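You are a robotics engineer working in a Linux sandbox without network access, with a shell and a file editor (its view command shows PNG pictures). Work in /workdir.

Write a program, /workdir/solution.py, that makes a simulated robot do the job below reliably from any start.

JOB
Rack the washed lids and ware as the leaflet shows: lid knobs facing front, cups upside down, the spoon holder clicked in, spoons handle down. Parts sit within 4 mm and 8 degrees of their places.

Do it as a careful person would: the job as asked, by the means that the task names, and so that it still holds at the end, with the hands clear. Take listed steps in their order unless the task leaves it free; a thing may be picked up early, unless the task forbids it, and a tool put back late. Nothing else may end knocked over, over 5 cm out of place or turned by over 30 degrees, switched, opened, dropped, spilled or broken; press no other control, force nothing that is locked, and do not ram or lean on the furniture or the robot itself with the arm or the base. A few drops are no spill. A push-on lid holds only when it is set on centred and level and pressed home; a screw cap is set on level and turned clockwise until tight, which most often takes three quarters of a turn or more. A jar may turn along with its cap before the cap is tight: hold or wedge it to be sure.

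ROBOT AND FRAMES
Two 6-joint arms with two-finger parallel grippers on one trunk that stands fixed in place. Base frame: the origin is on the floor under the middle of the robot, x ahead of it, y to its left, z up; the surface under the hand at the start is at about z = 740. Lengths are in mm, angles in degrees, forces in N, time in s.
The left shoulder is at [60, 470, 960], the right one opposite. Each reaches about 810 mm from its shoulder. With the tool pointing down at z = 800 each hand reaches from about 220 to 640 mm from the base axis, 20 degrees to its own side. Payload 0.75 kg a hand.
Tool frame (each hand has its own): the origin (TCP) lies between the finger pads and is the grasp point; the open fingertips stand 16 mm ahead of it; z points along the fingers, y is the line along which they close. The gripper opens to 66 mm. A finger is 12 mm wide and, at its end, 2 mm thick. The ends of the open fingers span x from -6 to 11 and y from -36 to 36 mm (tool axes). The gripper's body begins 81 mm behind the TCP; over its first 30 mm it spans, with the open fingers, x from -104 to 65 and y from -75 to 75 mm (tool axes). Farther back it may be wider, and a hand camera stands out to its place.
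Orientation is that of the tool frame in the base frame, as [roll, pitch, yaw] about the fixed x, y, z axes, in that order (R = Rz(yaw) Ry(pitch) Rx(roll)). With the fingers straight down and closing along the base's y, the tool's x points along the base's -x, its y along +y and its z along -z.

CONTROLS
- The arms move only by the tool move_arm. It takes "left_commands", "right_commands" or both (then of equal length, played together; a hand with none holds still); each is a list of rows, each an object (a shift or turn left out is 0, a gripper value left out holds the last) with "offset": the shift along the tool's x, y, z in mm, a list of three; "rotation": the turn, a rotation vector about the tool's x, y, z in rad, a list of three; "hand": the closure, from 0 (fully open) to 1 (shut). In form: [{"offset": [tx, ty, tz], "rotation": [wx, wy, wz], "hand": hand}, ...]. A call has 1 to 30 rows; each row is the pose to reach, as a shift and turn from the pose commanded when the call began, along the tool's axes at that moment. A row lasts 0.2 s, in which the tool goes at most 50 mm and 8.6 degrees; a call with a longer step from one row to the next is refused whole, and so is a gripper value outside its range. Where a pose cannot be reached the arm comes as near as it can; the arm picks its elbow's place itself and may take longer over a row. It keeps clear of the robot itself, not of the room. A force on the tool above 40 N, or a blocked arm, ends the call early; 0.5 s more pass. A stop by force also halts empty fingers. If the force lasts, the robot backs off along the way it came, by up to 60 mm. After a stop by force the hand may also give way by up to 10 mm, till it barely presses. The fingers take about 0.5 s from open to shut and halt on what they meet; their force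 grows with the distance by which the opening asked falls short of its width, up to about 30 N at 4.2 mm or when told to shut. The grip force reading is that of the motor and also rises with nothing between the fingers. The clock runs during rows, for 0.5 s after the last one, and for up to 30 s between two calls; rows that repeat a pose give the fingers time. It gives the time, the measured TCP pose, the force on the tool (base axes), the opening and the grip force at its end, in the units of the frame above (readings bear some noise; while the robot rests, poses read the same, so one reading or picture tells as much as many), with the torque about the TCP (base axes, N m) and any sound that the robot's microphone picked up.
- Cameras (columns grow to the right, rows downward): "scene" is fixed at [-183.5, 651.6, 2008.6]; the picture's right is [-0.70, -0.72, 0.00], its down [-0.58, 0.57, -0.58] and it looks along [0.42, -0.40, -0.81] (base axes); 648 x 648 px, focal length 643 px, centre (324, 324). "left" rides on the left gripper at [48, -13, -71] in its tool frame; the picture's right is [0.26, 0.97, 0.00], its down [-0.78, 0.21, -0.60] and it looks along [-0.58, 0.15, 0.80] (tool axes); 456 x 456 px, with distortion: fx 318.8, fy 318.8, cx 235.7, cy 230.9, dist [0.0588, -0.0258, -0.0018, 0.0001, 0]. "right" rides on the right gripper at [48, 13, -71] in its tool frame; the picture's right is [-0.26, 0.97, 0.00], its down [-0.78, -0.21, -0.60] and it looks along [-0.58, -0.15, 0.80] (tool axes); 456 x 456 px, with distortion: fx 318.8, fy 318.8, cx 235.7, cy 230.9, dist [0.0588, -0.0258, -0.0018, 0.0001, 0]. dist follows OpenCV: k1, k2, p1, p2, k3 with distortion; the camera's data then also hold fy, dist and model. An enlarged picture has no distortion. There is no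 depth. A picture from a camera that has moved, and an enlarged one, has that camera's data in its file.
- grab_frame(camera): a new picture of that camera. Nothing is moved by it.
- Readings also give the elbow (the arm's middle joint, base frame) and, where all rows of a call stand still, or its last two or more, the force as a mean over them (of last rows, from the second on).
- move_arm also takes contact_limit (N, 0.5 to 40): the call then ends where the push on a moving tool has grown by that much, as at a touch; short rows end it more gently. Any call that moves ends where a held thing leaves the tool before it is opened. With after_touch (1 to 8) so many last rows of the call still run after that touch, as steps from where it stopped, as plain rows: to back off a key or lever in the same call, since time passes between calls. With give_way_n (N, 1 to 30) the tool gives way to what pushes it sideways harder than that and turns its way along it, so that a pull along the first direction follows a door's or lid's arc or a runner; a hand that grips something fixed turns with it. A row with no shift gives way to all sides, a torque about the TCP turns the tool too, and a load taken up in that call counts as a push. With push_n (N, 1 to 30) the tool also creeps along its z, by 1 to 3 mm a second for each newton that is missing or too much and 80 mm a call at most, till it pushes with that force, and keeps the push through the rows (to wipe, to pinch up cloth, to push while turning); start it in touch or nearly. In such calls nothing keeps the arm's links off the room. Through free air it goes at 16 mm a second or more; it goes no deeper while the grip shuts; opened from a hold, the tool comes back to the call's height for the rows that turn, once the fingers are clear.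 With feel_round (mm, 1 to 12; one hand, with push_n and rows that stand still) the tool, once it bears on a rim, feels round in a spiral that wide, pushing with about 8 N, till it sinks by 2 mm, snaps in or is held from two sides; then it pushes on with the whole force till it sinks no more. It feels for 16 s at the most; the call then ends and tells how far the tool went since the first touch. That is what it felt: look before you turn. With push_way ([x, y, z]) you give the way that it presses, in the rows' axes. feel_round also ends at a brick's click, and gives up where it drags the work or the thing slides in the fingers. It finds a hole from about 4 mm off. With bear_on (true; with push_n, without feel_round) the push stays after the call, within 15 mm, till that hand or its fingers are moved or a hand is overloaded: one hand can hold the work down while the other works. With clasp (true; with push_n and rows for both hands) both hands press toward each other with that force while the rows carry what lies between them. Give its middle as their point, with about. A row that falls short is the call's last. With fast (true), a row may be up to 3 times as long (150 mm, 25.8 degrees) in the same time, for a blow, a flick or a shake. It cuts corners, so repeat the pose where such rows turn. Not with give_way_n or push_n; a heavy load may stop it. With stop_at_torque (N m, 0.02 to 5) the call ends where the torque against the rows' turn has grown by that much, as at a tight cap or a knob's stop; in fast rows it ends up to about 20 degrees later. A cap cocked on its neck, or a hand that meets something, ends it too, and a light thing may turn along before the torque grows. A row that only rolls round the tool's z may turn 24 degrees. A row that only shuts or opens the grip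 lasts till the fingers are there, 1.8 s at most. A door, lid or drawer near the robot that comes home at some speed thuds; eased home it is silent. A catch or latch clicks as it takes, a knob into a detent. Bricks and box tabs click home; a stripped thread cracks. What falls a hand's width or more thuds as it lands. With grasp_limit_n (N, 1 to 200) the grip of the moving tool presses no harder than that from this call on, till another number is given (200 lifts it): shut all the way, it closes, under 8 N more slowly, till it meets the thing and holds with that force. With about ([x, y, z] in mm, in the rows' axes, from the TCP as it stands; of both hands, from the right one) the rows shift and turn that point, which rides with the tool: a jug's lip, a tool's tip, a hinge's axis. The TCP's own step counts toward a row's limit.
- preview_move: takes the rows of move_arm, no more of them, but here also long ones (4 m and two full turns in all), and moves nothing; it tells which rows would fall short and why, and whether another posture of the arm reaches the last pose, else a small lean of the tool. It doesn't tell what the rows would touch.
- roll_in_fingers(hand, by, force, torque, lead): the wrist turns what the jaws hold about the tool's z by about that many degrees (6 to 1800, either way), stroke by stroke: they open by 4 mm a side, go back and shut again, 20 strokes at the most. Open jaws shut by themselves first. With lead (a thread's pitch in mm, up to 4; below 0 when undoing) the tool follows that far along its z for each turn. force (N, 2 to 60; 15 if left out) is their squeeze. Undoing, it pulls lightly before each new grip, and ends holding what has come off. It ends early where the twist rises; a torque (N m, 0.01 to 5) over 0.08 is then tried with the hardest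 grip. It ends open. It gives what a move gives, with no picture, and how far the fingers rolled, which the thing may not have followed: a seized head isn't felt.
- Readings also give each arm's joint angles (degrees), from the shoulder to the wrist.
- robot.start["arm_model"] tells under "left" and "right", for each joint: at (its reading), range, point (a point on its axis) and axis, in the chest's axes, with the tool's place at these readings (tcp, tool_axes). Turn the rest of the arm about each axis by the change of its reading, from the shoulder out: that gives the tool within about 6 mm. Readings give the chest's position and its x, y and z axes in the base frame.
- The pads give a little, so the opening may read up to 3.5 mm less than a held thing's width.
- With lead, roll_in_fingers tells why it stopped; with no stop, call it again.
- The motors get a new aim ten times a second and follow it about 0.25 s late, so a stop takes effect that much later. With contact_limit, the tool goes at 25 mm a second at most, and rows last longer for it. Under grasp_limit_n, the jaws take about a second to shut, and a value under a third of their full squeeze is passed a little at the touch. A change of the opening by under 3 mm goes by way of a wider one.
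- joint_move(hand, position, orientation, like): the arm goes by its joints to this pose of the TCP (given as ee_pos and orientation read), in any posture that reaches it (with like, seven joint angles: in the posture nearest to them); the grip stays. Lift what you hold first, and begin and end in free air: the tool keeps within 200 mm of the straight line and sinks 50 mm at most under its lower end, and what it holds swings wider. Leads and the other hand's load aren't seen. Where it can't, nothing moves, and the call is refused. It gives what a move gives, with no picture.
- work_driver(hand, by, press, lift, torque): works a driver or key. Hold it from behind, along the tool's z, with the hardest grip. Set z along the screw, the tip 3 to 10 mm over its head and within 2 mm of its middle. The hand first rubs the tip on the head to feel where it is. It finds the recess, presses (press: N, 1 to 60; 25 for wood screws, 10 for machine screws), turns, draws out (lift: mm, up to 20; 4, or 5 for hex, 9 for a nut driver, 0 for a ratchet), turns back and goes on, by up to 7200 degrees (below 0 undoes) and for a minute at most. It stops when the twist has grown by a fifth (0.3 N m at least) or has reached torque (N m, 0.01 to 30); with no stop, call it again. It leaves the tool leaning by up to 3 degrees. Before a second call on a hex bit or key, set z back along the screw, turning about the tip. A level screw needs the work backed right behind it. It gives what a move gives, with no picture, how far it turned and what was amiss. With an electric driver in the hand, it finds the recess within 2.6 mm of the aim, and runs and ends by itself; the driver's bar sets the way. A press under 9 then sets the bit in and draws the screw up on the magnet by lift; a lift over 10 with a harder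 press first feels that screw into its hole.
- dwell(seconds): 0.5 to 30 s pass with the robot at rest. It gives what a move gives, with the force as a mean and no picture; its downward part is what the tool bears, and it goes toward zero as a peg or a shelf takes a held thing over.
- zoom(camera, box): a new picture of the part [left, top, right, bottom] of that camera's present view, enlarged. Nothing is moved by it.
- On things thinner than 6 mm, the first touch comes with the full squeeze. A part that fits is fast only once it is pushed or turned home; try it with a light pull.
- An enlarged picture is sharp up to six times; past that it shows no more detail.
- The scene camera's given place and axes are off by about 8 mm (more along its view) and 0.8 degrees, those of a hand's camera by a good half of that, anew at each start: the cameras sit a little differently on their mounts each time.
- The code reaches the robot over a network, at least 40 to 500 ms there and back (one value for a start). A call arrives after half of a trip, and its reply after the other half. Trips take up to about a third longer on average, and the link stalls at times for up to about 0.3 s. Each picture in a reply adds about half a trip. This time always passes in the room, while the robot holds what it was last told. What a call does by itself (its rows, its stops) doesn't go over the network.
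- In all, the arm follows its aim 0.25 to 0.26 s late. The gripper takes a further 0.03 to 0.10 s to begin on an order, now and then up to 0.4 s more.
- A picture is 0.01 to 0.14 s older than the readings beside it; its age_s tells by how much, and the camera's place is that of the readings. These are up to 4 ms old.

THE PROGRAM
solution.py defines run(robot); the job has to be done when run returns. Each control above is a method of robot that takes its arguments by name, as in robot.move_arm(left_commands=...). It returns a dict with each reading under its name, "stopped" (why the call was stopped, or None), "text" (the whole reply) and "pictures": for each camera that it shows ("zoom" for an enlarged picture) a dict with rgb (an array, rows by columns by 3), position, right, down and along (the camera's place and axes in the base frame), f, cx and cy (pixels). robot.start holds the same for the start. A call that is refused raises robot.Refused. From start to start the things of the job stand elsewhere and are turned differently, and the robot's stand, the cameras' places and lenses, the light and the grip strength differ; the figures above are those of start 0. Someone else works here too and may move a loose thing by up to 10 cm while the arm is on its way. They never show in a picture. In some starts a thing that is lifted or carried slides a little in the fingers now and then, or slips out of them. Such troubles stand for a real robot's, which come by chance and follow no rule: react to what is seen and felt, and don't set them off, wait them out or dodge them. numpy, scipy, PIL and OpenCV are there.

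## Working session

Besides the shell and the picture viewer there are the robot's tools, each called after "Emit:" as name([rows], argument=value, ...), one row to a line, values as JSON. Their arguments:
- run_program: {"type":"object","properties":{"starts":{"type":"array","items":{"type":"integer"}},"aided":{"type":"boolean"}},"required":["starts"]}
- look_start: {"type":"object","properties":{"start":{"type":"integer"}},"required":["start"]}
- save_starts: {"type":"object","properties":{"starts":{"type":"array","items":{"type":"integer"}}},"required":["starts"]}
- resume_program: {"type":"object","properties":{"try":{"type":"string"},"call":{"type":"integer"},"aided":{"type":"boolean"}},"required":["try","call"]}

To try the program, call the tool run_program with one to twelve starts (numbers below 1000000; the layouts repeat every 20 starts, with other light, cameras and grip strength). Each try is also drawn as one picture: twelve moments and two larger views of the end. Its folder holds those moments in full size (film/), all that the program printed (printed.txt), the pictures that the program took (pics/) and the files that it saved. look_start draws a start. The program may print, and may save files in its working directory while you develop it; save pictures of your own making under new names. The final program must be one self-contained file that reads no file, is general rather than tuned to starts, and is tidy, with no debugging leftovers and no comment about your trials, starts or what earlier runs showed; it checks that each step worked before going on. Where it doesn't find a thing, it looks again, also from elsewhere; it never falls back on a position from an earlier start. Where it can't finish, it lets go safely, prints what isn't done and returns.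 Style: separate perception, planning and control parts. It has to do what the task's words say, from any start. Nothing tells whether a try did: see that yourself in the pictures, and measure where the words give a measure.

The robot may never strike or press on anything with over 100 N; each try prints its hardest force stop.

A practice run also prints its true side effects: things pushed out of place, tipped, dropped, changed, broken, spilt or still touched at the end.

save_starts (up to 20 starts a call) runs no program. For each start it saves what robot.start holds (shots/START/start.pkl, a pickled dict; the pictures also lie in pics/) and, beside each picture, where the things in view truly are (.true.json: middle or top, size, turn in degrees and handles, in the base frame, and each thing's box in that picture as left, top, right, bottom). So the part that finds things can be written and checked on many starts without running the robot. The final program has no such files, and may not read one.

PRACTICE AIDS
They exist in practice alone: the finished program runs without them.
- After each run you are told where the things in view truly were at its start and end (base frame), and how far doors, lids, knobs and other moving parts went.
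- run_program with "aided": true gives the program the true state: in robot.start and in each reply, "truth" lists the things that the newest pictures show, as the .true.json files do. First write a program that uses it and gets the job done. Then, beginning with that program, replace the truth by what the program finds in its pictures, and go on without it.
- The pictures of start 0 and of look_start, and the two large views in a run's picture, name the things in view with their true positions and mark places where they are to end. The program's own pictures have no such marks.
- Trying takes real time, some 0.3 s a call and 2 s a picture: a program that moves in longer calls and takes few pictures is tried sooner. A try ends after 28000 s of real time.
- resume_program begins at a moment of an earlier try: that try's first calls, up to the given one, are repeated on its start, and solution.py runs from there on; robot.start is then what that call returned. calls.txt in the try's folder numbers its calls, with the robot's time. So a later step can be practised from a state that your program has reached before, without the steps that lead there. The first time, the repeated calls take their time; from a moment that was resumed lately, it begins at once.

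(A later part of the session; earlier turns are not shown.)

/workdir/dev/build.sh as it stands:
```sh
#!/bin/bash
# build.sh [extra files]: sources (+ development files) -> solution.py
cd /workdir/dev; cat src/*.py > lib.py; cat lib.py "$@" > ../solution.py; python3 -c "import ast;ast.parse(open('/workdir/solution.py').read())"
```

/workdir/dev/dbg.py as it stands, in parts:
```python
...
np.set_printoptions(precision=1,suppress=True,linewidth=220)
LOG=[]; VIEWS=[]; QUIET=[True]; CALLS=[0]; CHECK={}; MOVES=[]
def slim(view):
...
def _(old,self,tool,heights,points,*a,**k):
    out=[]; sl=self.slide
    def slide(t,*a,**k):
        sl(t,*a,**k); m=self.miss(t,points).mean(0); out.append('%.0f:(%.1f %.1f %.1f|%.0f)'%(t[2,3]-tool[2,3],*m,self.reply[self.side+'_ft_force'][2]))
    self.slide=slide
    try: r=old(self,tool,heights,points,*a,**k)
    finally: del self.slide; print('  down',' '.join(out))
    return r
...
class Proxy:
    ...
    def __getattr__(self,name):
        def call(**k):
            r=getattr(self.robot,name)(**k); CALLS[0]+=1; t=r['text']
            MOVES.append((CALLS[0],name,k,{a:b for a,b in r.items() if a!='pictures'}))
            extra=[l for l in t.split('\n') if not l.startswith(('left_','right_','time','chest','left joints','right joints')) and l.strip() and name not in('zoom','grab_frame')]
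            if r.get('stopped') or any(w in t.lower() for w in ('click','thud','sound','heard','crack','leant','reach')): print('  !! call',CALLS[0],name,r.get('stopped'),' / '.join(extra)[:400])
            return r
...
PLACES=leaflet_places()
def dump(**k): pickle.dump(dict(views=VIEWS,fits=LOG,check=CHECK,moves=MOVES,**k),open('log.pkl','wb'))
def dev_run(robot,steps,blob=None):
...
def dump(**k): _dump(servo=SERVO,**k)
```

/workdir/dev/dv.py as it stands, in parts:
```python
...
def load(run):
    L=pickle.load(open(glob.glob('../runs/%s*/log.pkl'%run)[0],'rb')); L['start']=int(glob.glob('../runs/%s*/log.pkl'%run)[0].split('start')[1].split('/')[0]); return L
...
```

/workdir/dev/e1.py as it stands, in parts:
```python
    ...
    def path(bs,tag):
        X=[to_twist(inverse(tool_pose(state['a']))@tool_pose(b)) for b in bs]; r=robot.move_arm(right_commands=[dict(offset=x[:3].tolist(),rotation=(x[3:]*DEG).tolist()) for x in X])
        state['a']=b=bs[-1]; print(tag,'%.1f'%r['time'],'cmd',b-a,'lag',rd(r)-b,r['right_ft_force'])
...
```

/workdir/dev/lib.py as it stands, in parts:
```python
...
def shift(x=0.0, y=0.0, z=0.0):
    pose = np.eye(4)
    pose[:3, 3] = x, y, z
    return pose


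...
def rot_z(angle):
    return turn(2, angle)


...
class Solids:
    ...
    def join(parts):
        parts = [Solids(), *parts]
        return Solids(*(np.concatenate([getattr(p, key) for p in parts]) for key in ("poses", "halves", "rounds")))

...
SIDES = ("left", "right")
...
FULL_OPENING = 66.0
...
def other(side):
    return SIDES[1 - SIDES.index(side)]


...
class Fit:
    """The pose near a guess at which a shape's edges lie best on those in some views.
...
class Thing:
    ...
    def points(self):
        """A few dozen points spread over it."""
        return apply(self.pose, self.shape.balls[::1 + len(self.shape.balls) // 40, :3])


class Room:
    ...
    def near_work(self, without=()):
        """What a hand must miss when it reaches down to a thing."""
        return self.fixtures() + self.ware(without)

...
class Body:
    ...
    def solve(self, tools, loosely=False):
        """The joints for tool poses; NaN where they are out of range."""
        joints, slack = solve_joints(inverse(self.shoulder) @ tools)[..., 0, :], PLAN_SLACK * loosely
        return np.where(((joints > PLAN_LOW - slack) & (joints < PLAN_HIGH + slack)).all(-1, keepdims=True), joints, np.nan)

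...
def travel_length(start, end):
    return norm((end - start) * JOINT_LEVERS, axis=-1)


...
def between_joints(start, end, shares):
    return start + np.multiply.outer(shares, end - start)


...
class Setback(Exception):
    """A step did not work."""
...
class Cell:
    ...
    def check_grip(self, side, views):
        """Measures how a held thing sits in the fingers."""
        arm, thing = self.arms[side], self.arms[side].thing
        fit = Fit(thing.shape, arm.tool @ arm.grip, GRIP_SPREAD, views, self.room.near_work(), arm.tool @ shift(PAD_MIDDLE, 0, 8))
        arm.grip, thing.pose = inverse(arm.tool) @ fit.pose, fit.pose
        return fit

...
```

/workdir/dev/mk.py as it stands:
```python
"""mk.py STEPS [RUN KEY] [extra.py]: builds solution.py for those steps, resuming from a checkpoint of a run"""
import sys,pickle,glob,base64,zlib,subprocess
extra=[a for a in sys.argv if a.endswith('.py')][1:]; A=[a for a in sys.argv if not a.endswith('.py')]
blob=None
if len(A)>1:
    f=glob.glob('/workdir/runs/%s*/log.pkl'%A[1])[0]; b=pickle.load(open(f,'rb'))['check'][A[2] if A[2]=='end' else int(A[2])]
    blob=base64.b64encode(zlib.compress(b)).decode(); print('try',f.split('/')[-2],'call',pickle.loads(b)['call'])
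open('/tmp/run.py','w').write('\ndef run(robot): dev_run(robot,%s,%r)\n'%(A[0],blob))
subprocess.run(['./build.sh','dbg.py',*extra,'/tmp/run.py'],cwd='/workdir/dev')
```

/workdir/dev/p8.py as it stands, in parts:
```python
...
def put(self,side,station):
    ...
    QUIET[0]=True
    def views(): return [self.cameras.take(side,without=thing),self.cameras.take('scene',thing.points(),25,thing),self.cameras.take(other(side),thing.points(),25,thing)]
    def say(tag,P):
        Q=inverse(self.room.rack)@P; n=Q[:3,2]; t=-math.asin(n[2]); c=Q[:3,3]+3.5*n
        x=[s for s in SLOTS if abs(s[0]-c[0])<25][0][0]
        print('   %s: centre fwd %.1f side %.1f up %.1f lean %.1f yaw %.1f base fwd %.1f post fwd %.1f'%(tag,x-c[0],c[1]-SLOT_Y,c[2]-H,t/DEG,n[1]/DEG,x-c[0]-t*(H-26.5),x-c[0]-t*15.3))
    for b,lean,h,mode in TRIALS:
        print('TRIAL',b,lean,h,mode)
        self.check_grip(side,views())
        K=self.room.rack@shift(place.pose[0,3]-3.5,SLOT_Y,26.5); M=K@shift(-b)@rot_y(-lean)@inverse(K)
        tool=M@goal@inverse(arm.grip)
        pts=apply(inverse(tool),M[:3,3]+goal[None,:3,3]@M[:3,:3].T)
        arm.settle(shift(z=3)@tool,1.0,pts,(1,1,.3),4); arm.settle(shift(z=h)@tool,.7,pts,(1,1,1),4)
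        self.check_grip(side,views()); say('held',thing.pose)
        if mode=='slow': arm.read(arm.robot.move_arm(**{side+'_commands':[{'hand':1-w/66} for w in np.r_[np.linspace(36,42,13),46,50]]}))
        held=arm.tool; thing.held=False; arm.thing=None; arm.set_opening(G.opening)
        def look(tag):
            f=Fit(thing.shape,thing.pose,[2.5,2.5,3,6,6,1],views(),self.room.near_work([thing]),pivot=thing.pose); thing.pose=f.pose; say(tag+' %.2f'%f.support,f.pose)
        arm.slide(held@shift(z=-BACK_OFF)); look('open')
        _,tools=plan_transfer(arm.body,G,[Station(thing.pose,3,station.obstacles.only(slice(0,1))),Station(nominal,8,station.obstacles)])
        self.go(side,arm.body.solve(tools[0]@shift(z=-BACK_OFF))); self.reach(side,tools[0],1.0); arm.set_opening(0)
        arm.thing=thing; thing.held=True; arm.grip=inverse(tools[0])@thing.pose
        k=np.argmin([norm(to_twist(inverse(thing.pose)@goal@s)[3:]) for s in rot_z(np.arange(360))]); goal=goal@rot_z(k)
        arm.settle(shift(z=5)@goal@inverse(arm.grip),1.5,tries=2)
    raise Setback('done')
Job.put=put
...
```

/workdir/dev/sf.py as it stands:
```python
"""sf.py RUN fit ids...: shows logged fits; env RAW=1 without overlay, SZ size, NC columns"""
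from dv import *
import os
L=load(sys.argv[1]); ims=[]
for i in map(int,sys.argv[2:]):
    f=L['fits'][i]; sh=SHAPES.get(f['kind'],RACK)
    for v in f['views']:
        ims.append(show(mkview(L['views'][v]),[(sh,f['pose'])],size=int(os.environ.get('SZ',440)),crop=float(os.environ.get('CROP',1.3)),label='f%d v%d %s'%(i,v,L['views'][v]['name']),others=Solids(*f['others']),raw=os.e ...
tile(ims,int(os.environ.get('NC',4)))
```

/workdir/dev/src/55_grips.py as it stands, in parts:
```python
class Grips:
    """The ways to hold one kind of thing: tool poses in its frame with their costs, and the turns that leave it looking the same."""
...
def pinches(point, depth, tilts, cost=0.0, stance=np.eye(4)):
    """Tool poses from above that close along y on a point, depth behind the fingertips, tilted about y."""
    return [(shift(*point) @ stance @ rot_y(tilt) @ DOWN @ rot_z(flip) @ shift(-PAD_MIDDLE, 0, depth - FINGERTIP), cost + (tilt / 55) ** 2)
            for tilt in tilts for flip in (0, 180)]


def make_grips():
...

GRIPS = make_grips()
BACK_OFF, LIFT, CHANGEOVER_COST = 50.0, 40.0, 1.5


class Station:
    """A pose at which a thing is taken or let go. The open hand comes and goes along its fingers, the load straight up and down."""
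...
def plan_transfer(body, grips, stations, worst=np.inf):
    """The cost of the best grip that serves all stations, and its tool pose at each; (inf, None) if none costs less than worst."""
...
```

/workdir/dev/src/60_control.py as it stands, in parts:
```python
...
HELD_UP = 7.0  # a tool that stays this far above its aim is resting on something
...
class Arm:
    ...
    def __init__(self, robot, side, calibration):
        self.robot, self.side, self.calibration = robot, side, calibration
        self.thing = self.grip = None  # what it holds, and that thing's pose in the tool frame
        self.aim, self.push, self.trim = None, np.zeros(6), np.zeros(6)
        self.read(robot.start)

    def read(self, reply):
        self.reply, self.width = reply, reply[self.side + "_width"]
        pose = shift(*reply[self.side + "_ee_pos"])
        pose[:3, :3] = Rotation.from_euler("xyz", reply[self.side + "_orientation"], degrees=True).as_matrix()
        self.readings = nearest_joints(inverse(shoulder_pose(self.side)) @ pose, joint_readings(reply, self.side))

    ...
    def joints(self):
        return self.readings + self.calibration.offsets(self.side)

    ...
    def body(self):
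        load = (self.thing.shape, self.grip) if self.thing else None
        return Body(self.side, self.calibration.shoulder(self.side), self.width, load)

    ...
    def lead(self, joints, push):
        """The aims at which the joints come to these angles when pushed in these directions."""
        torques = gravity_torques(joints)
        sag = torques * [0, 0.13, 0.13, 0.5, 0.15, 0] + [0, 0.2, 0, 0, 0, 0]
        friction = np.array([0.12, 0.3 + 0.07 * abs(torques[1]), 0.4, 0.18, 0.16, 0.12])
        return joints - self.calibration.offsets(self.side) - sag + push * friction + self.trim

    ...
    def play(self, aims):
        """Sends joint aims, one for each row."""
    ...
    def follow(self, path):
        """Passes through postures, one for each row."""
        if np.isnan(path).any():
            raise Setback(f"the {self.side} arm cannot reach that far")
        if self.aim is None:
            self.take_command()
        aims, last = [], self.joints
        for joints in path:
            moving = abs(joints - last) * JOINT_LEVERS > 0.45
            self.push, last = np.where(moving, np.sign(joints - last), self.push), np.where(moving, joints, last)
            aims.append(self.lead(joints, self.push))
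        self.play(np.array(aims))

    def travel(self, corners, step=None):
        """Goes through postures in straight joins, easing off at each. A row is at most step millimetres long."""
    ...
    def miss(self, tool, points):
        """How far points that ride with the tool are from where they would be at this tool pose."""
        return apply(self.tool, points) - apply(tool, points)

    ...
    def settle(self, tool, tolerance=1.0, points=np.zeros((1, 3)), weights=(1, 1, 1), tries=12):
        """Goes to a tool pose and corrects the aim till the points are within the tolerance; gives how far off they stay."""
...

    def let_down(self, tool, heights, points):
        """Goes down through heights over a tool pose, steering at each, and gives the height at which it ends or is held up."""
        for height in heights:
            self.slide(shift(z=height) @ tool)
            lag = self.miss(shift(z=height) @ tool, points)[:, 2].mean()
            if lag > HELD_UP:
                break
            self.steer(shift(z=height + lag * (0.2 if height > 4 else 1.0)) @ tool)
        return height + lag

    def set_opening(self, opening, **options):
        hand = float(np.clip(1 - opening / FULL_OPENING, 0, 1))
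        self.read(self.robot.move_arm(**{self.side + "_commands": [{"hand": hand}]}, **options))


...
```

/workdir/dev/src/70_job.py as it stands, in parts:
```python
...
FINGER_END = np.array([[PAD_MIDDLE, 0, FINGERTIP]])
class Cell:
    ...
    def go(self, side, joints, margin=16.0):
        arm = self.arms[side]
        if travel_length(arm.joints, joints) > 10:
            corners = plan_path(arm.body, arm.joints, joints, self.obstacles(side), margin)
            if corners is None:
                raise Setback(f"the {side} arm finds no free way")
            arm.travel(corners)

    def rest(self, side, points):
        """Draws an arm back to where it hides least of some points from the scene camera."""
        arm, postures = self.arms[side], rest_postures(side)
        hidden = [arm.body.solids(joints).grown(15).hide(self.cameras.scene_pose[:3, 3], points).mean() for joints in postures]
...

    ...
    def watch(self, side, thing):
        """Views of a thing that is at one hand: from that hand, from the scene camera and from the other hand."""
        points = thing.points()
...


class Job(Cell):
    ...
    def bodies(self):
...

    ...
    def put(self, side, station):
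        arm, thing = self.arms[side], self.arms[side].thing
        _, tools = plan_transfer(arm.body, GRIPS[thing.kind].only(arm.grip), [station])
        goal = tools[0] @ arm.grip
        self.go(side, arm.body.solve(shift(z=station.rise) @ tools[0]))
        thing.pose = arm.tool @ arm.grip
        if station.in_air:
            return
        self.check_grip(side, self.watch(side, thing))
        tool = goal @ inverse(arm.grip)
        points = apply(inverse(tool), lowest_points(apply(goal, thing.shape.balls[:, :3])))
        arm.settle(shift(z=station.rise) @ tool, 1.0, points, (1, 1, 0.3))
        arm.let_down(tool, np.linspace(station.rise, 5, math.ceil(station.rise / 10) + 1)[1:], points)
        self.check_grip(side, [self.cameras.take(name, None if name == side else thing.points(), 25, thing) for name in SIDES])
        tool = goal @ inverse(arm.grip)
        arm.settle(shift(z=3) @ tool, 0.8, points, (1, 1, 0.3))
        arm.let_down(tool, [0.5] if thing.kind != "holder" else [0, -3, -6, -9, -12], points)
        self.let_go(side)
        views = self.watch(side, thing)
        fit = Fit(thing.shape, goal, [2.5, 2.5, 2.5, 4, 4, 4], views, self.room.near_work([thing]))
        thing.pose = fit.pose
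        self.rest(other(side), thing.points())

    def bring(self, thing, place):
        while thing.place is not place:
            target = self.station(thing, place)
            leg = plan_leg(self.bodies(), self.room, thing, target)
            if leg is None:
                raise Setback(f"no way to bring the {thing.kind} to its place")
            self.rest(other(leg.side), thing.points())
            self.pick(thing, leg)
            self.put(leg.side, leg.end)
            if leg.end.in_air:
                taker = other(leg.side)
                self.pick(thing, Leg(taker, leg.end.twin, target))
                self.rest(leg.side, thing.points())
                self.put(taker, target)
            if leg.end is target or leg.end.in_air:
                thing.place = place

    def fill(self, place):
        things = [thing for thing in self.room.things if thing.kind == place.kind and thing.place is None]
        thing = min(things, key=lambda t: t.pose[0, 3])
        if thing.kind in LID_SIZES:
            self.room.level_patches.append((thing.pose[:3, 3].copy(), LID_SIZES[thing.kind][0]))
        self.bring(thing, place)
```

```bash
cd /workdir/dev; python3 - <<'E'
s=open('src/60_control.py').read()
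s=s.replace('''        self.aim, self.push, self.trim = None, np.zeros(6), np.zeros(6)
        self.read(robot.start)

    def read(self, reply):
        self.reply, self.width = reply, reply[self.side + "_width"]
''','''        self.aim, self.push, self.trim = None, np.zeros(6), np.zeros(6)
        self.snapped = False  # whether something has been heard to snap home
        self.read(robot.start)

    def read(self, reply):
        self.reply, self.width = reply, reply[self.side + "_width"]
        self.snapped |= any(sound in str(reply.get("heard")) for sound in ("snap", "click"))
''')
s=s.replace('''            aims.append(self.lead(joints, self.push))
        self.play(np.array(aims))
''','''            aims.append(self.lead(joints, self.push))
        easing = math.ceil(travel_length(self.aim, aims[0]) / 16)
        self.play(np.vstack([between_joints(self.aim, aims[0], np.arange(1, easing) / easing), aims]))
''')
s=s.replace('''    def let_down(self, tool, heights, points):
        """Goes down through heights over a tool pose, steering at each, and gives the height at which it ends or is held up."""
        for height in heights:
            self.slide(shift(z=height) @ tool)
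            lag = self.miss(shift(z=height) @ tool, points)[:, 2].mean()
            if lag > HELD_UP:
                break
''','''    def let_down(self, tool, heights, points, most_lag=HELD_UP):
        """Goes down through heights over a tool pose, steering at each, and gives the height at which it ends or is held up."""
        self.snapped = False
        for height in heights:
            self.follow(self.body.solve(shift(z=height) @ tool, loosely=True)[None])
            lag = self.miss(shift(z=height) @ tool, points)[:, 2].mean()
            if lag > most_lag or self.snapped:
                break
''')
s=s.replace('''    def set_opening(self''','''    def ease(self):
        """Stops pressing: brings the aim back to where the arm stands."""
        self.push, self.trim = np.zeros(6), np.zeros(6)
        self.follow(self.joints[None])

    def set_opening(self''')
open('src/60_control.py','w').write(s)

s=open('src/55_grips.py').read()
s=s.replace('''GRIPS = make_grips()
''','''GRIPS = make_grips()
HOLDER_PRESSES = Grips([press for azimuth in range(0, 360, 30) for press in pinches([18, 0, 62], 0, (15, 28, 40, 50), 0, rot_z(azimuth))],
                       rot_z([0, 180]), 0.0, 0.0)  # shut fingers in the mouth of a middle tube
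''')
open('src/55_grips.py','w').write(s)

s=open('src/70_job.py').read()
s=s.replace('''        arm.let_down(tool, [0.5] if thing.kind != "holder" else [0, -3, -6, -9, -12], points)
''','''        arm.let_down(tool, [0.5], points)
''')
s=s.replace('''    def bring(self''','''    def click_in(self, thing, place):
        """Presses on the holder's middle till it snaps into its seat."""
        station = Station(self.room.rack @ place.pose, 20.0, self.room.near_work([thing]))
        plans = {side: plan_transfer(body, HOLDER_PRESSES, [station]) for side, body in self.bodies().items()}
        side = min(SIDES, key=lambda name: plans[name][0])
        arm, tool = self.arms[side], plans[side][1][0]
        arm.set_opening(0.0)
        self.go(side, arm.body.solve(shift(z=35) @ tool))
        arm.settle(shift(z=14) @ tool, 1.2, FINGER_END)
        arm.let_down(tool, np.arange(8, -40, -4), FINGER_END, 45.0)
        arm.ease()
        arm.slide(shift(z=40) @ tool)
        arm.set_opening(FULL_OPENING)
        thing.pose = Fit(thing.shape, station.pose, [2.5, 2.5, 2.5, 4, 4, 4], self.watch(side, thing), self.room.near_work([thing])).pose
        self.rest(other(side), thing.points())

    def bring(self''')
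s=s.replace('''        self.bring(thing, place)
''','''        self.bring(thing, place)
        if thing.kind == "holder":
            self.click_in(thing, place)
''')
open('src/70_job.py','w').write(s)

s=open('dbg.py').read()
s=s.replace('''    out=[]; sl=self.slide
    def slide(t,*a,**k):
        sl(t,*a,**k); m=self.miss(t,points).mean(0)''','''    out=[]; sl=self.follow
    def slide(path):
        sl(path); t=self.body.tool(path[-1]); m=self.miss(t,points).mean(0)''').replace("self.slide=slide","self.follow=slide").replace("del self.slide","del self.follow")
s=s.replace('''            if r.get('stopped') or any(w in t.lower() for w in ('click','thud','sound','heard','crack','leant','reach')): print('  !! call',CALLS[0],name,r.get('stopped'),' / '.join(extra)[:400])''',
'''            if 'truth' in r and name in('zoom','grab_frame'):
                tr=r['truth']; TRUTH.append((CALLS[0],tr))
            if r.get('stopped') or any(w in t.lower() for w in ('heard','leant','reach')): print('  !! call',CALLS[0],name,' / '.join(extra)[:200])''')
s=s.replace("MOVES=[]","MOVES=[]; TRUTH=[]").replace("moves=MOVES,","moves=MOVES,truth=TRUTH,")
open('dbg.py','w').write(s)
E
python3 mk.py "[4,8,7]" 020 4
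```

```text
try 020_start3 call 249
```

Emit:
resume_program(try="020_start3", call=249, aided=true)

```text
start 3: the program ran to its end; ended at 747 s after 164 calls; force stops 0; side effects: none; picture: runs/025_start3/film.png
truly, at the start (base frame, mm): draining rack middle [520.0, -50.0, 786.0], turned -90.0 degrees; side plate middle [636.0, -369.0, 752.0], turned -90.0 degrees; large pot lid middle [638.0, 267.0, 771.0], turned -90.0 degrees; medium pot lid middle [450.0, 257.0, 770.0], turned -90.0 degrees; small pot lid middle [440.0, 425.0, 769.0], turned -90.0 degrees; tea tumbler middle [685.0, 405.0, 786.0], turned -90.0 degrees; tea tumbler middle [573.0, 531.0, 782.0], turned 102.0 degrees; tea tumbler middle [545.0, 395.0, 786.0], turned -90.0 degrees; chutney bowl middle [423.0, -568.0, 761.0], turned -176.0 degrees; chutney bowl middle [672.0, -652.0, 757.0], turned -111.0 degrees; dessert spoon middle [400.0, -356.0, 754.0], turned -90.0 degrees; dessert spoon middle [443.0, -356.0, 754.0], turned -90.0 degrees; dessert spoon middle [486.0, -356.0, 754.0], turned -90.0 degrees; dessert spoon middle [529.0, -356.0, 754.0], turned -90.0 degrees; spoon holder middle [640.0, -535.0, 777.0], turned 0.0 degrees; red tray middle [550.0, 335.0, 745.0], turned -90.0 degrees
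truly, at the end (base frame, mm): draining rack middle [520.0, -50.0, 786.0], turned -90.0 degrees; side plate middle [637.0, 39.0, 846.0], turned 89.0 degrees; large pot lid middle [530.0, 43.0, 836.0], turned 86.0 degrees; medium pot lid middle [476.0, 38.0, 827.0], turned -90.0 degrees; small pot lid middle [412.0, 38.0, 812.0], turned -90.0 degrees; tea tumbler middle [685.0, 405.0, 786.0], turned -90.0 degrees; tea tumbler middle [573.0, 531.0, 782.0], turned 102.0 degrees; tea tumbler middle [545.0, 395.0, 786.0], turned -90.0 degrees; chutney bowl middle [423.0, -568.0, 761.0], turned -176.0 degrees; chutney bowl middle [672.0, -652.0, 757.0], turned -111.0 degrees; dessert spoon middle [642.0, -201.0, 834.0], turned 2.0 degrees; dessert spoon middle [641.0, -166.0, 834.0], turned 9.0 degrees; dessert spoon middle [529.0, -356.0, 754.0], turned -90.0 degrees; spoon holder middle [635.0, -148.0, 789.0], turned 90.0 degrees; leaflet middle [795.0, -50.0, 873.0], turned -90.0 degrees; orange tray middle [550.0, -435.0, 747.0], turned -90.0 degrees
14) -12:(3.8 -0.1 16.4|14) -16:(5.3 -0.2 20.2|17) -20:(7.5 -0.3 23.9|18) -24:(10.5 -0.4 27.8|18) -28:(11.8 -0.6 31.6|20) -32:(12.1 -0.6 35.6|20) -36:(13.6 -0.9 39.5|22)
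  fit#6 holder [12, 13, 14] sup 0.91 [95 87 90] seen 2.2 tw [-0.6 -1.1  1.7 -9.2 -0.1 -0.1]
  RESULT seat off [ 1.1 -0.6  1.7] axis off [-9.1 -0.1 -0.7] x axis [ 0.  57.3  0.1]
STEP 8 spoon call 323
  fit#7 spoon [15, 16] sup 0.93 [97 88] seen 2.0 tw [ 0.2  0.2 -0.3  0.  -0.2 -0.6]
  fit#8 spoon [15, 16, 17] sup 0.96 [97 94 96] seen 2.7 tw [ 1.1 -0.6 -0.2  0.  -0.2 -0. ]
  settle [ 0.4 -1.7  4.5] -> [0.7 0.7 0.2] 1 calls
  shut: width 6.7 force 31.0 az 90 el 70 [  5.  27. 119.  34.  37.  66.]
  fit#9 spoon [18, 19] sup 0.96 [100  93] seen 0.8 tw [ 0.4 -0.2 -0.8 -0.2 -0.   0.5]
  fit#10 spoon [20, 21, 22] sup 0.96 [96 97 94] seen 2.0 tw [ 1.3  0.1  0.3  1.1  0.1 -0.2]
  settle [-1.7 -1.  -1.3] -> [0.4 0.4 0.6] 2 calls
  down 64:(-0.9 0.1 0.1|4) 55:(-0.3 0.8 0.7|5) 47:(-0.2 -0.7 0.5|4) 38:(0.5 1.3 2.6|5) 30:(0.3 0.6 1.0|5) 22:(0.0 -0.9 -3.1|5) 13:(0.2 0.7 -0.8|4) 5:(0.3 0.6 -1.0|5)
  fit#11 spoon [23, 24] sup 0.91 [90 94] seen 0.6 tw [ 0.6 -0.1  1.   0.4 -2.1 -0.1]
  settle [ 3.7 -0.3 -0.4] -> [ 0.2 -0.4  0.7] 3 calls
  down 0:(-1.1 -0.3 -0.1|6)
  fit#12 spoon [25, 26, 27] sup 0.87 [82 89 89] seen 1.7 tw [ 0.1 -0.7  0.4 -1.4 -0.2  0.7]
  RESULT tube 4 off [-0.4 -0.7  0.1] axis off [-0.2  0.7 -0. ] x axis [-57.3   1.4  -0.2]
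STEP 7 spoon call 367
  fit#13 spoon [28, 29] sup 0.94 [97 90] seen 1.8 tw [-1.5 -0.6  0.5  0.1 -0.  -0.2]
  fit#14 spoon [28, 29, 30] sup 0.93 [97 89 92] seen 2.5 tw [ 1.5  0.2 -0.4  0.1 -0.1 -0.2]
  settle [ 0.6 -0.3  5.6] -> [0.1 0.4 0.2] 5 calls
  shut: width 6.7 force 30.7 az 89 el 80 [  9.  30. 108.  15.  40.  88.]
  fit#15 spoon [31, 32] sup 0.97 [100  96] seen 0.9 tw [ 0.3 -0.1 -0.5 -0.6 -0.1 -0.1]
  fit#16 spoon [33, 34, 35] sup 0.84 [100  93  69] seen 2.0 tw [ 0.5  0.3  0.6 -0.1 -1.1 -1.2]
  settle [ 1.9 -2.1  0.1] -> [-0.2  0.6  1.2] 1 calls
  down 64:(0.9 1.6 2.5|4) 55:(-0.2 1.0 0.1|4) 47:(0.3 -1.1 1.0|5) 38:(0.2 -1.0 -0.3|4) 30:(0.1 -1.5 -0.3|5) 22:(0.9 -0.3 0.5|6) 13:(1.1 0.6 -0.1|6) 5:(0.7 0.8 1.1|6)
  fit#17 spoon [36, 37] sup 0.90 [89 93] seen 0.7 tw [-0.2 -0.1  0.4  2.9 -0.1  1. ]
  settle [0.7 0.5 2.4] -> [-0.2 -0.5 -1.5] 4 calls
  down 0:(0.1 -1.0 0.9|6)
  fit#18 spoon [38, 39, 40] sup 0.82 [95 90 64] seen 1.7 tw [ 0.5 -0.4 -3.2  0.3  1.9  1.1]
  RESULT tube 3 off [ 3.2 -0.4  0.5] axis off [ 1.9  1.1 -0. ] x axis [-57.3  -0.3   1.9]
END call 413
cpu 14
```

```bash
cd /workdir/dev; head -16 ../runs/025_start3/printed.txt | cut -c1-420; python3 - <<'E'
import pickle,glob
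L=pickle.load(open(glob.glob('../runs/025*/log.pkl')[0],'rb'))
last={}
for c,T in L['truth']:
    T=T['things'] if isinstance(T,dict) else T
    for t in T:
        if 'holder' in t['name'] or 'lid' in t['name'] or 'plate' in t['name'] or ('spoon' in t['name'] and t['centre'][2]>800):
            k=t['name']+(str(round(t['centre'][1]/36)) if 'dessert' in t['name'] else ''); v=(tuple(t['centre']),t['yaw'],t['tilt'],tuple(t['foot_top_z']))
            if last.get(k)!=v: print(c,k,v); last[k]=v
E
```

```text
STEP 4 holder call 249
  fit#0 holder [0, 1] sup 0.93 [92 94] seen 2.0 tw [ 0.7  0.3 -0.   0.   0.1 -0.1]
  fit#1 holder [0, 1, 2] sup 0.91 [93 94 82] seen 2.7 tw [-0.6 -0.5  0.4 -0.1  0.  -0. ]
  settle [-2.8  0.7  5.1] -> [ 0.2 -0.3 -0.1] 3 calls
  shut: width 22.3 force 30.9 az -25 el 60 [ -2.  35.  95. -27.  24.  45.]
  fit#2 holder [3, 4] sup 0.89 [76 94] seen 1.2 tw [-0.1 -0.1  0.2 -0.1  0.1 -0.1]
  fit#3 holder [5, 6] sup 0.90 [82 92] seen 1.3 tw [ 0.7 -0.1 -0.8  0.2 -0.2  0.3]
  settle [-0.1 -1.1  0.8] -> [0.7 0.1 0.6] 1 calls
  down 18:(-0.7 -0.5 -0.5|4) 12:(0.1 0.0 -0.8|3) 5:(1.7 0.8 4.8|8)
  fit#4 holder [7, 8] sup 0.92 [93 87] seen 1.3 tw [ 0.2 -0.  -0.2 -0.1  0.   0. ]
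  settle [1.7 0.4 6.8] -> [1.5 0.9 6.4] 12 calls
  down 0:(1.5 0.8 8.9|18)
  fit#5 holder [9, 10, 11] sup 0.89 [94 76 90] seen 1.7 tw [ -0.   -0.6   4.4 -18.8  -0.4   0.2]
  shut: width 0.0 force 24.3 az 69 el 62 [ 17.  51.  54.  25.  59. -59.]
  settle [-2.1 -2.3 13.1] -> [0.  0.1 0.7] 4 calls
  down 8:(-0.1 -0.8 -0.7|4) 4:(1.1 -0.3 1.2|7) 0:(1.2 -0.1 5.1|6) -4:(2.9 -0.2 8.1|11) -8:(3.3 -0.2 12.1|14) -12:(3.8 -0.1 16.4|14) -16:(5.3 -0.2 20.2|17) -20:(7.5 -0.3 23.9|18) -24:(10.5 -0.4 27.8|18) -28:(11.8 -0.6 31.6|20) -32:(12.1 -0.6 35.6|20) -36:(13.6 -0.9 39.5|22)
253 side plate ((637.0, 39.0, 846.0), 89.0, 84, (743.0, 950.0))
253 large pot lid ((530.0, 44.0, 836.0), 86.0, 106, (730.0, 943.0))
253 medium pot lid ((476.0, 38.0, 827.0), -90.0, 102, (749.0, 905.0))
253 small pot lid ((412.0, 38.0, 812.0), -90.0, 105, (746.0, 878.0))
253 spoon holder ((640.0, -535.0, 777.0), 0.0, 0, (744.0, 810.0))
265 spoon holder ((639.0, -534.0, 816.0), 0.0, 0, (783.0, 850.0))
269 spoon holder ((636.0, -149.0, 812.0), 90.0, 0, (779.0, 845.0))
276 spoon holder ((638.0, -148.0, 796.0), 90.0, 1, (763.0, 829.0))
293 large pot lid ((530.0, 43.0, 836.0), 86.0, 106, (730.0, 943.0))
293 spoon holder ((627.0, -148.0, 790.0), 90.0, 19, (754.0, 826.0))
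319 spoon holder ((632.0, -148.0, 789.0), 90.0, 10, (754.0, 824.0))
341 dessert spoon-6 ((637.0, -202.0, 904.0), 5.0, 89, (833.0, 974.0))
344 dessert spoon-6 ((638.0, -201.0, 904.0), 9.0, 89, (833.0, 974.0))
355 dessert spoon-6 ((639.0, -202.0, 837.0), -35.0, 90, (766.0, 907.0))
355 spoon holder ((634.0, -148.0, 789.0), 90.0, 4, (755.0, 823.0))
356 dessert spoon-6 ((639.0, -202.0, 837.0), -33.0, 90, (766.0, 907.0))
363 dessert spoon-6 ((636.0, -201.0, 834.0), 2.0, 87, (763.0, 904.0))
363 spoon holder ((633.0, -148.0, 789.0), 90.0, 8, (754.0, 823.0))
387 dessert spoon-5 ((639.0, -166.0, 906.0), -8.0, 90, (835.0, 976.0))
388 dessert spoon-5 ((639.0, -166.0, 906.0), -7.0, 90, (835.0, 976.0))
390 dessert spoon-5 ((639.0, -167.0, 904.0), 13.0, 90, (833.0, 974.0))
400 dessert spoon-6 ((642.0, -201.0, 834.0), 2.0, 82, (763.0, 904.0))
400 dessert spoon-5 ((639.0, -166.0, 839.0), -41.0, 88, (768.0, 910.0))
400 spoon holder ((635.0, -148.0, 789.0), 90.0, 4, (755.0, 823.0))
409 dessert spoon-5 ((641.0, -166.0, 834.0), 9.0, 86, (764.0, 905.0))
```

```bash
cd /workdir/dev; RAW=1 NC=3 SZ=500 python3 sf.py 025 6 18
```

```text
(no output)
```

View /tmp/a.png

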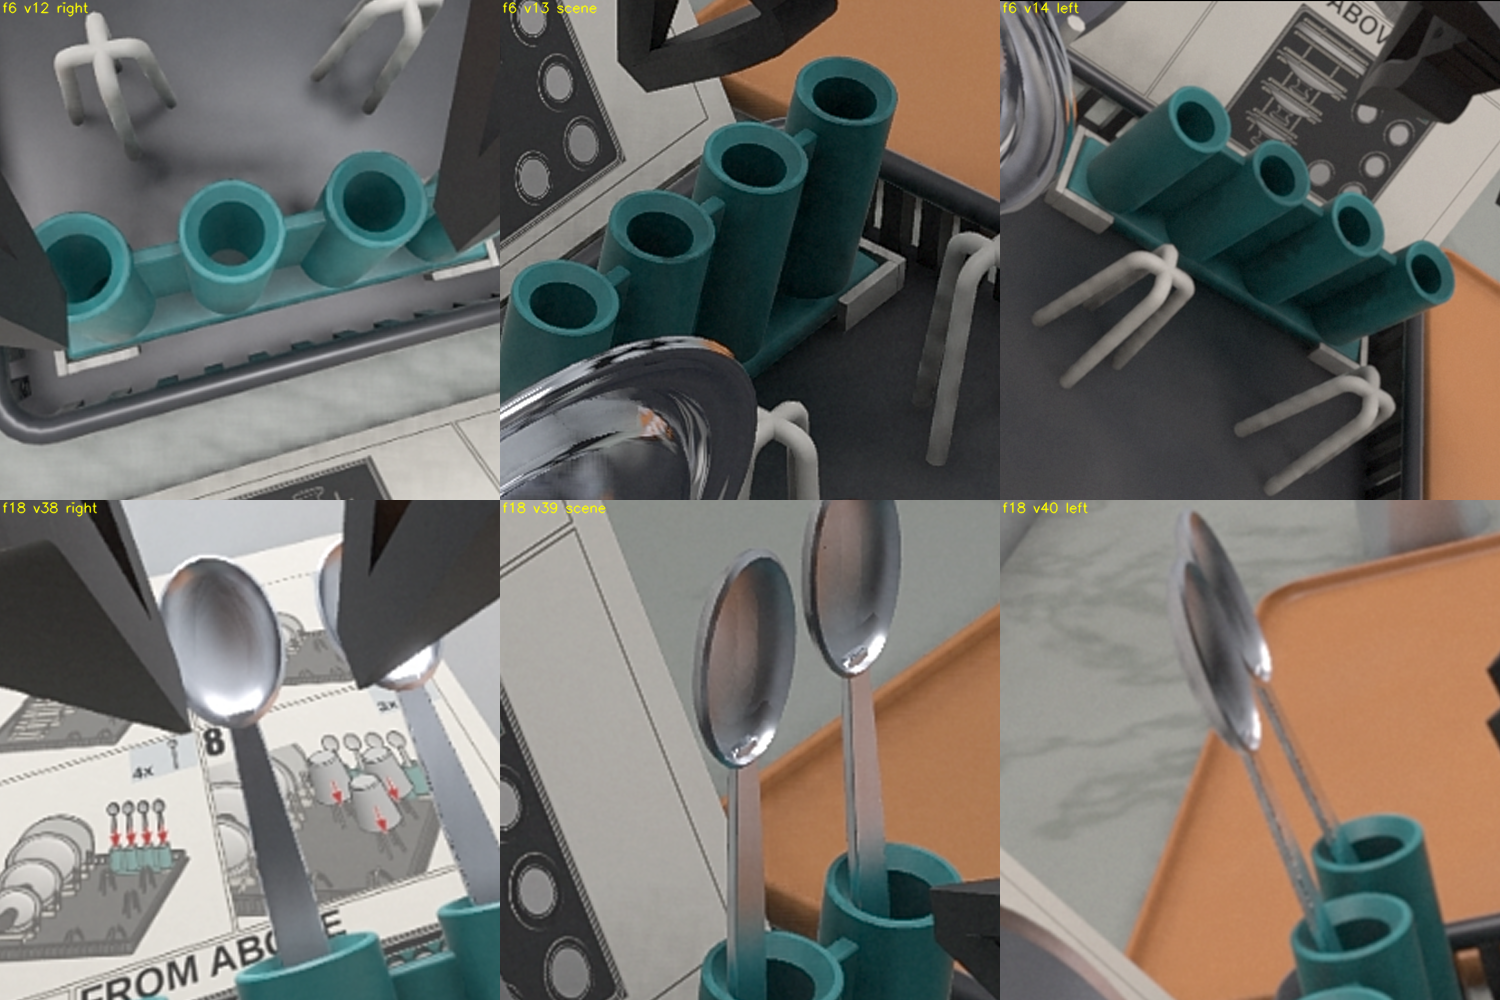

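```bash
cd /workdir/dev
python3 - <<'E'
s=open('p8.py').read()
s=s.replace(s.split('\n')[0],"TRIALS=[(0,0,0.3,'fast'),(0,0,-12,'slow'),(0,4,0.0,'slow'),(-2,-3,0.3,'slow'),(1,3,-12,'fast')]",1)
s=s.replace("        self.check_grip(side,views())\n        K=","        self.check_grip(side,views()); self.check_grip(side,views())\n        K=")
s=s.replace("arm.settle(shift(z=h)@tool,.7,pts,(1,1,1),4)","arm.settle(shift(z=max(h,0.3))@tool,.7,pts,(1,1,1),6)\n        if h<-2: arm.let_down(tool,[-4,-8,-12,-16,-20],pts,40); arm.ease()")
s=s.replace("x-c[0]-t*15.3))","x-c[0]-t*15.3),[(t['centre'],t['tilt']) for t in (TRUTH[-1][1]['things'] if isinstance(TRUTH[-1][1],dict) else TRUTH[-1][1]) if t['name'].startswith(thing.kind[:5])])")
s=s.replace("    raise Setback('done')","    dump(); raise SystemExit")
open('p8.py','w').write(s)
E
python3 mk.py "[3]" 019 3 p8.py
```

```text
try 019_start3 call 208
```

Emit:
resume_program(try="019_start3", call=208, aided=true)

```text
start 3: the program ran to its end; ended at 640 s after 176 calls; force stops 0; side effects: rack lid small is still touched; picture: runs/026_start3/film.png
truly, at the start (base frame, mm): draining rack middle [520.0, -50.0, 786.0], turned -90.0 degrees; side plate middle [636.0, -369.0, 752.0], turned -90.0 degrees; large pot lid middle [638.0, 267.0, 771.0], turned -90.0 degrees; medium pot lid middle [450.0, 257.0, 770.0], turned -90.0 degrees; small pot lid middle [440.0, 425.0, 769.0], turned -90.0 degrees; tea tumbler middle [685.0, 405.0, 786.0], turned -90.0 degrees; tea tumbler middle [573.0, 531.0, 782.0], turned 102.0 degrees; tea tumbler middle [545.0, 395.0, 786.0], turned -90.0 degrees; chutney bowl middle [423.0, -568.0, 761.0], turned -176.0 degrees; chutney bowl middle [672.0, -652.0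, 757.0], turned -111.0 degrees; dessert spoon middle [400.0, -356.0, 754.0], turned -90.0 degrees; dessert spoon middle [443.0, -356.0, 754.0], turned -90.0 degrees; dessert spoon middle [486.0, -356.0, 754.0], turned -90.0 degrees; dessert spoon middle [529.0, -356.0, 754.0], turned -90.0 degrees; spoon holder middle [640.0, -535.0, 777.0], turned 0.0 degrees; red tray middle [550.0, 335.0, 745.0], turned -90.0 degrees
truly, at the end (base frame, mm): draining rack middle [520.0, -50.0, 786.0], turned -90.0 degrees; side plate middle [638.0, 39.0, 846.0], turned 89.0 degrees; large pot lid middle [530.0, 43.0, 836.0], turned 86.0 degrees; medium pot lid middle [476.0, 38.0, 827.0], turned -90.0 degrees; small pot lid middle [418.0, 37.0, 823.0], turned -90.0 degrees; tea tumbler middle [685.0, 405.0, 786.0], turned -90.0 degrees; tea tumbler middle [573.0, 531.0, 782.0], turned 102.0 degrees; tea tumbler middle [545.0, 395.0, 786.0], turned -90.0 degrees; chutney bowl middle [423.0, -568.0, 761.0], turned -176.0 degrees; chutney bowl middle [672.0, -652.0, 757.0], turned -111.0 degrees; dessert spoon middle [400.0, -356.0, 754.0], turned -90.0 degrees; dessert spoon middle [443.0, -356.0, 754.0], turned -90.0 degrees; dessert spoon middle [486.0, -356.0, 754.0], turned -90.0 degrees; dessert spoon middle [529.0, -356.0, 754.0], turned -90.0 degrees; spoon holder middle [640.0, -535.0, 777.0], turned 0.0 degrees; red tray middle [550.0, 335.0, 745.0], turned -90.0 degrees
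STEP 3 small lid call 208
  fit#0 small lid [0, 1] sup 0.84 [81 85] seen 2.0 tw [-0.1  1.1 -0.7  0.3  0.1 -0. ]
  fit#1 small lid [0, 1, 2] sup 0.87 [80 85 94] seen 2.9 tw [ 0.  -0.7  0.2  0.1 -0.   0. ]
  shut: width 39.8 force 30.4 az -172 el 66 [ -3.  39.  89.  -5.  76. -10.]
  fit#2 small lid [3, 4] sup 0.96 [96 95] seen 1.4 tw [-0.4  0.  -0.4  0.1 -0.1 -0. ]
  fit#3 small lid [5, 6, 7] sup 0.90 [98 90 81] seen 2.0 tw [ 0.7 -0.1 -0.3 -0.2 -0.  -0.1]
  down 37:(-0.5 1.3 -2.7|3) 29:(0.9 0.4 -0.6|4) 21:(-0.3 -0.3 -0.1|3) 13:(-0.2 0.2 -0.0|6) 5:(-0.4 0.6 -0.7|4)
TRIAL 0 0 0.3 fast
   held: centre fwd 0.4 side -0.5 up 0.3 lean -0.0 yaw -0.2 base fwd 0.4 post fwd 0.4 [([419.0, 38.0, 819.0], 90)]
   open 0.81: centre fwd 7.7 side -0.6 up -1.7 lean 15.1 yaw -0.2 base fwd -6.1 post fwd 3.7 [([412.0, 38.0, 812.0], 105)]
  shut: width 40.3 force 30.9 az 1 el 33 [ -68.   44.   91.   78.   54. -125.]
TRIAL 0 0 -12 slow
  down -4:(1.2 0.2 2.6|6) -8:(0.2 0.1 3.4|7) -12:(-1.1 -0.1 3.8|8) -16:(-2.7 -2.4 5.0|11) -20:(-1.7 -2.8 8.9|14)
   held: centre fwd 5.1 side -1.2 up -1.0 lean 12.7 yaw -2.5 base fwd -6.5 post fwd 1.7 [([414.0, 36.0, 814.0], 102)]
   open 0.85: centre fwd 7.9 side -0.4 up -2.2 lean 15.1 yaw -0.2 base fwd -6.0 post fwd 3.9 [([412.0, 38.0, 812.0], 105)]
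  shut: width 40.3 force 30.7 az 1 el 33 [ -68.   44.   91.   78.   54. -125.]
TRIAL 0 4 0.0 slow
   held: centre fwd 5.6 side -0.4 up -0.6 lean 3.8 yaw -0.1 base fwd 2.1 post fwd 4.6 [([414.0, 38.0, 817.0], 94)]
   open 0.80: centre fwd 7.6 side -0.6 up -2.0 lean 15.2 yaw -0.3 base fwd -6.3 post fwd 3.6 [([412.0, 38.0, 812.0], 105)]
  shut: width 40.3 force 30.8 az 1 el 33 [ -68.   44.   91.   78.   54. -125.]
TRIAL -2 -3 0.3 slow
   held: centre fwd -4.2 side -0.1 up 0.5 lean -3.2 yaw -1.1 base fwd -1.2 post fwd -3.3 [([423.0, 38.0, 821.0], 87)]
   open 0.78: centre fwd 7.6 side -0.6 up -1.3 lean 15.2 yaw -0.3 base fwd -6.4 post fwd 3.5 [([412.0, 38.0, 812.0], 105)]
  shut: width 40.1 force 30.8 az 1 el 33 [ -68.   44.   91.   78.   54. -125.]
TRIAL 1 3 -12 fast
  down -4:(0.7 -0.7 3.3|6) -8:(0.5 -0.6 4.4|7) -12:(-0.6 -0.4 4.0|6) -16:(-1.4 -1.1 6.4|9) -20:(-1.3 -1.4 10.2|14)
   held: centre fwd 7.3 side -1.3 up -1.5 lean 15.0 yaw -0.5 base fwd -6.5 post fwd 3.3 [([412.0, 37.0, 812.0], 104)]
   open 0.82: centre fwd 7.6 side -0.6 up -1.8 lean 15.2 yaw -0.5 base fwd -6.4 post fwd 3.5 [([412.0, 38.0, 812.0], 105)]
  shut: width 40.3 force 31.3 az 1 el 33 [ -68.   44.   91.   78.   54. -126.]
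```

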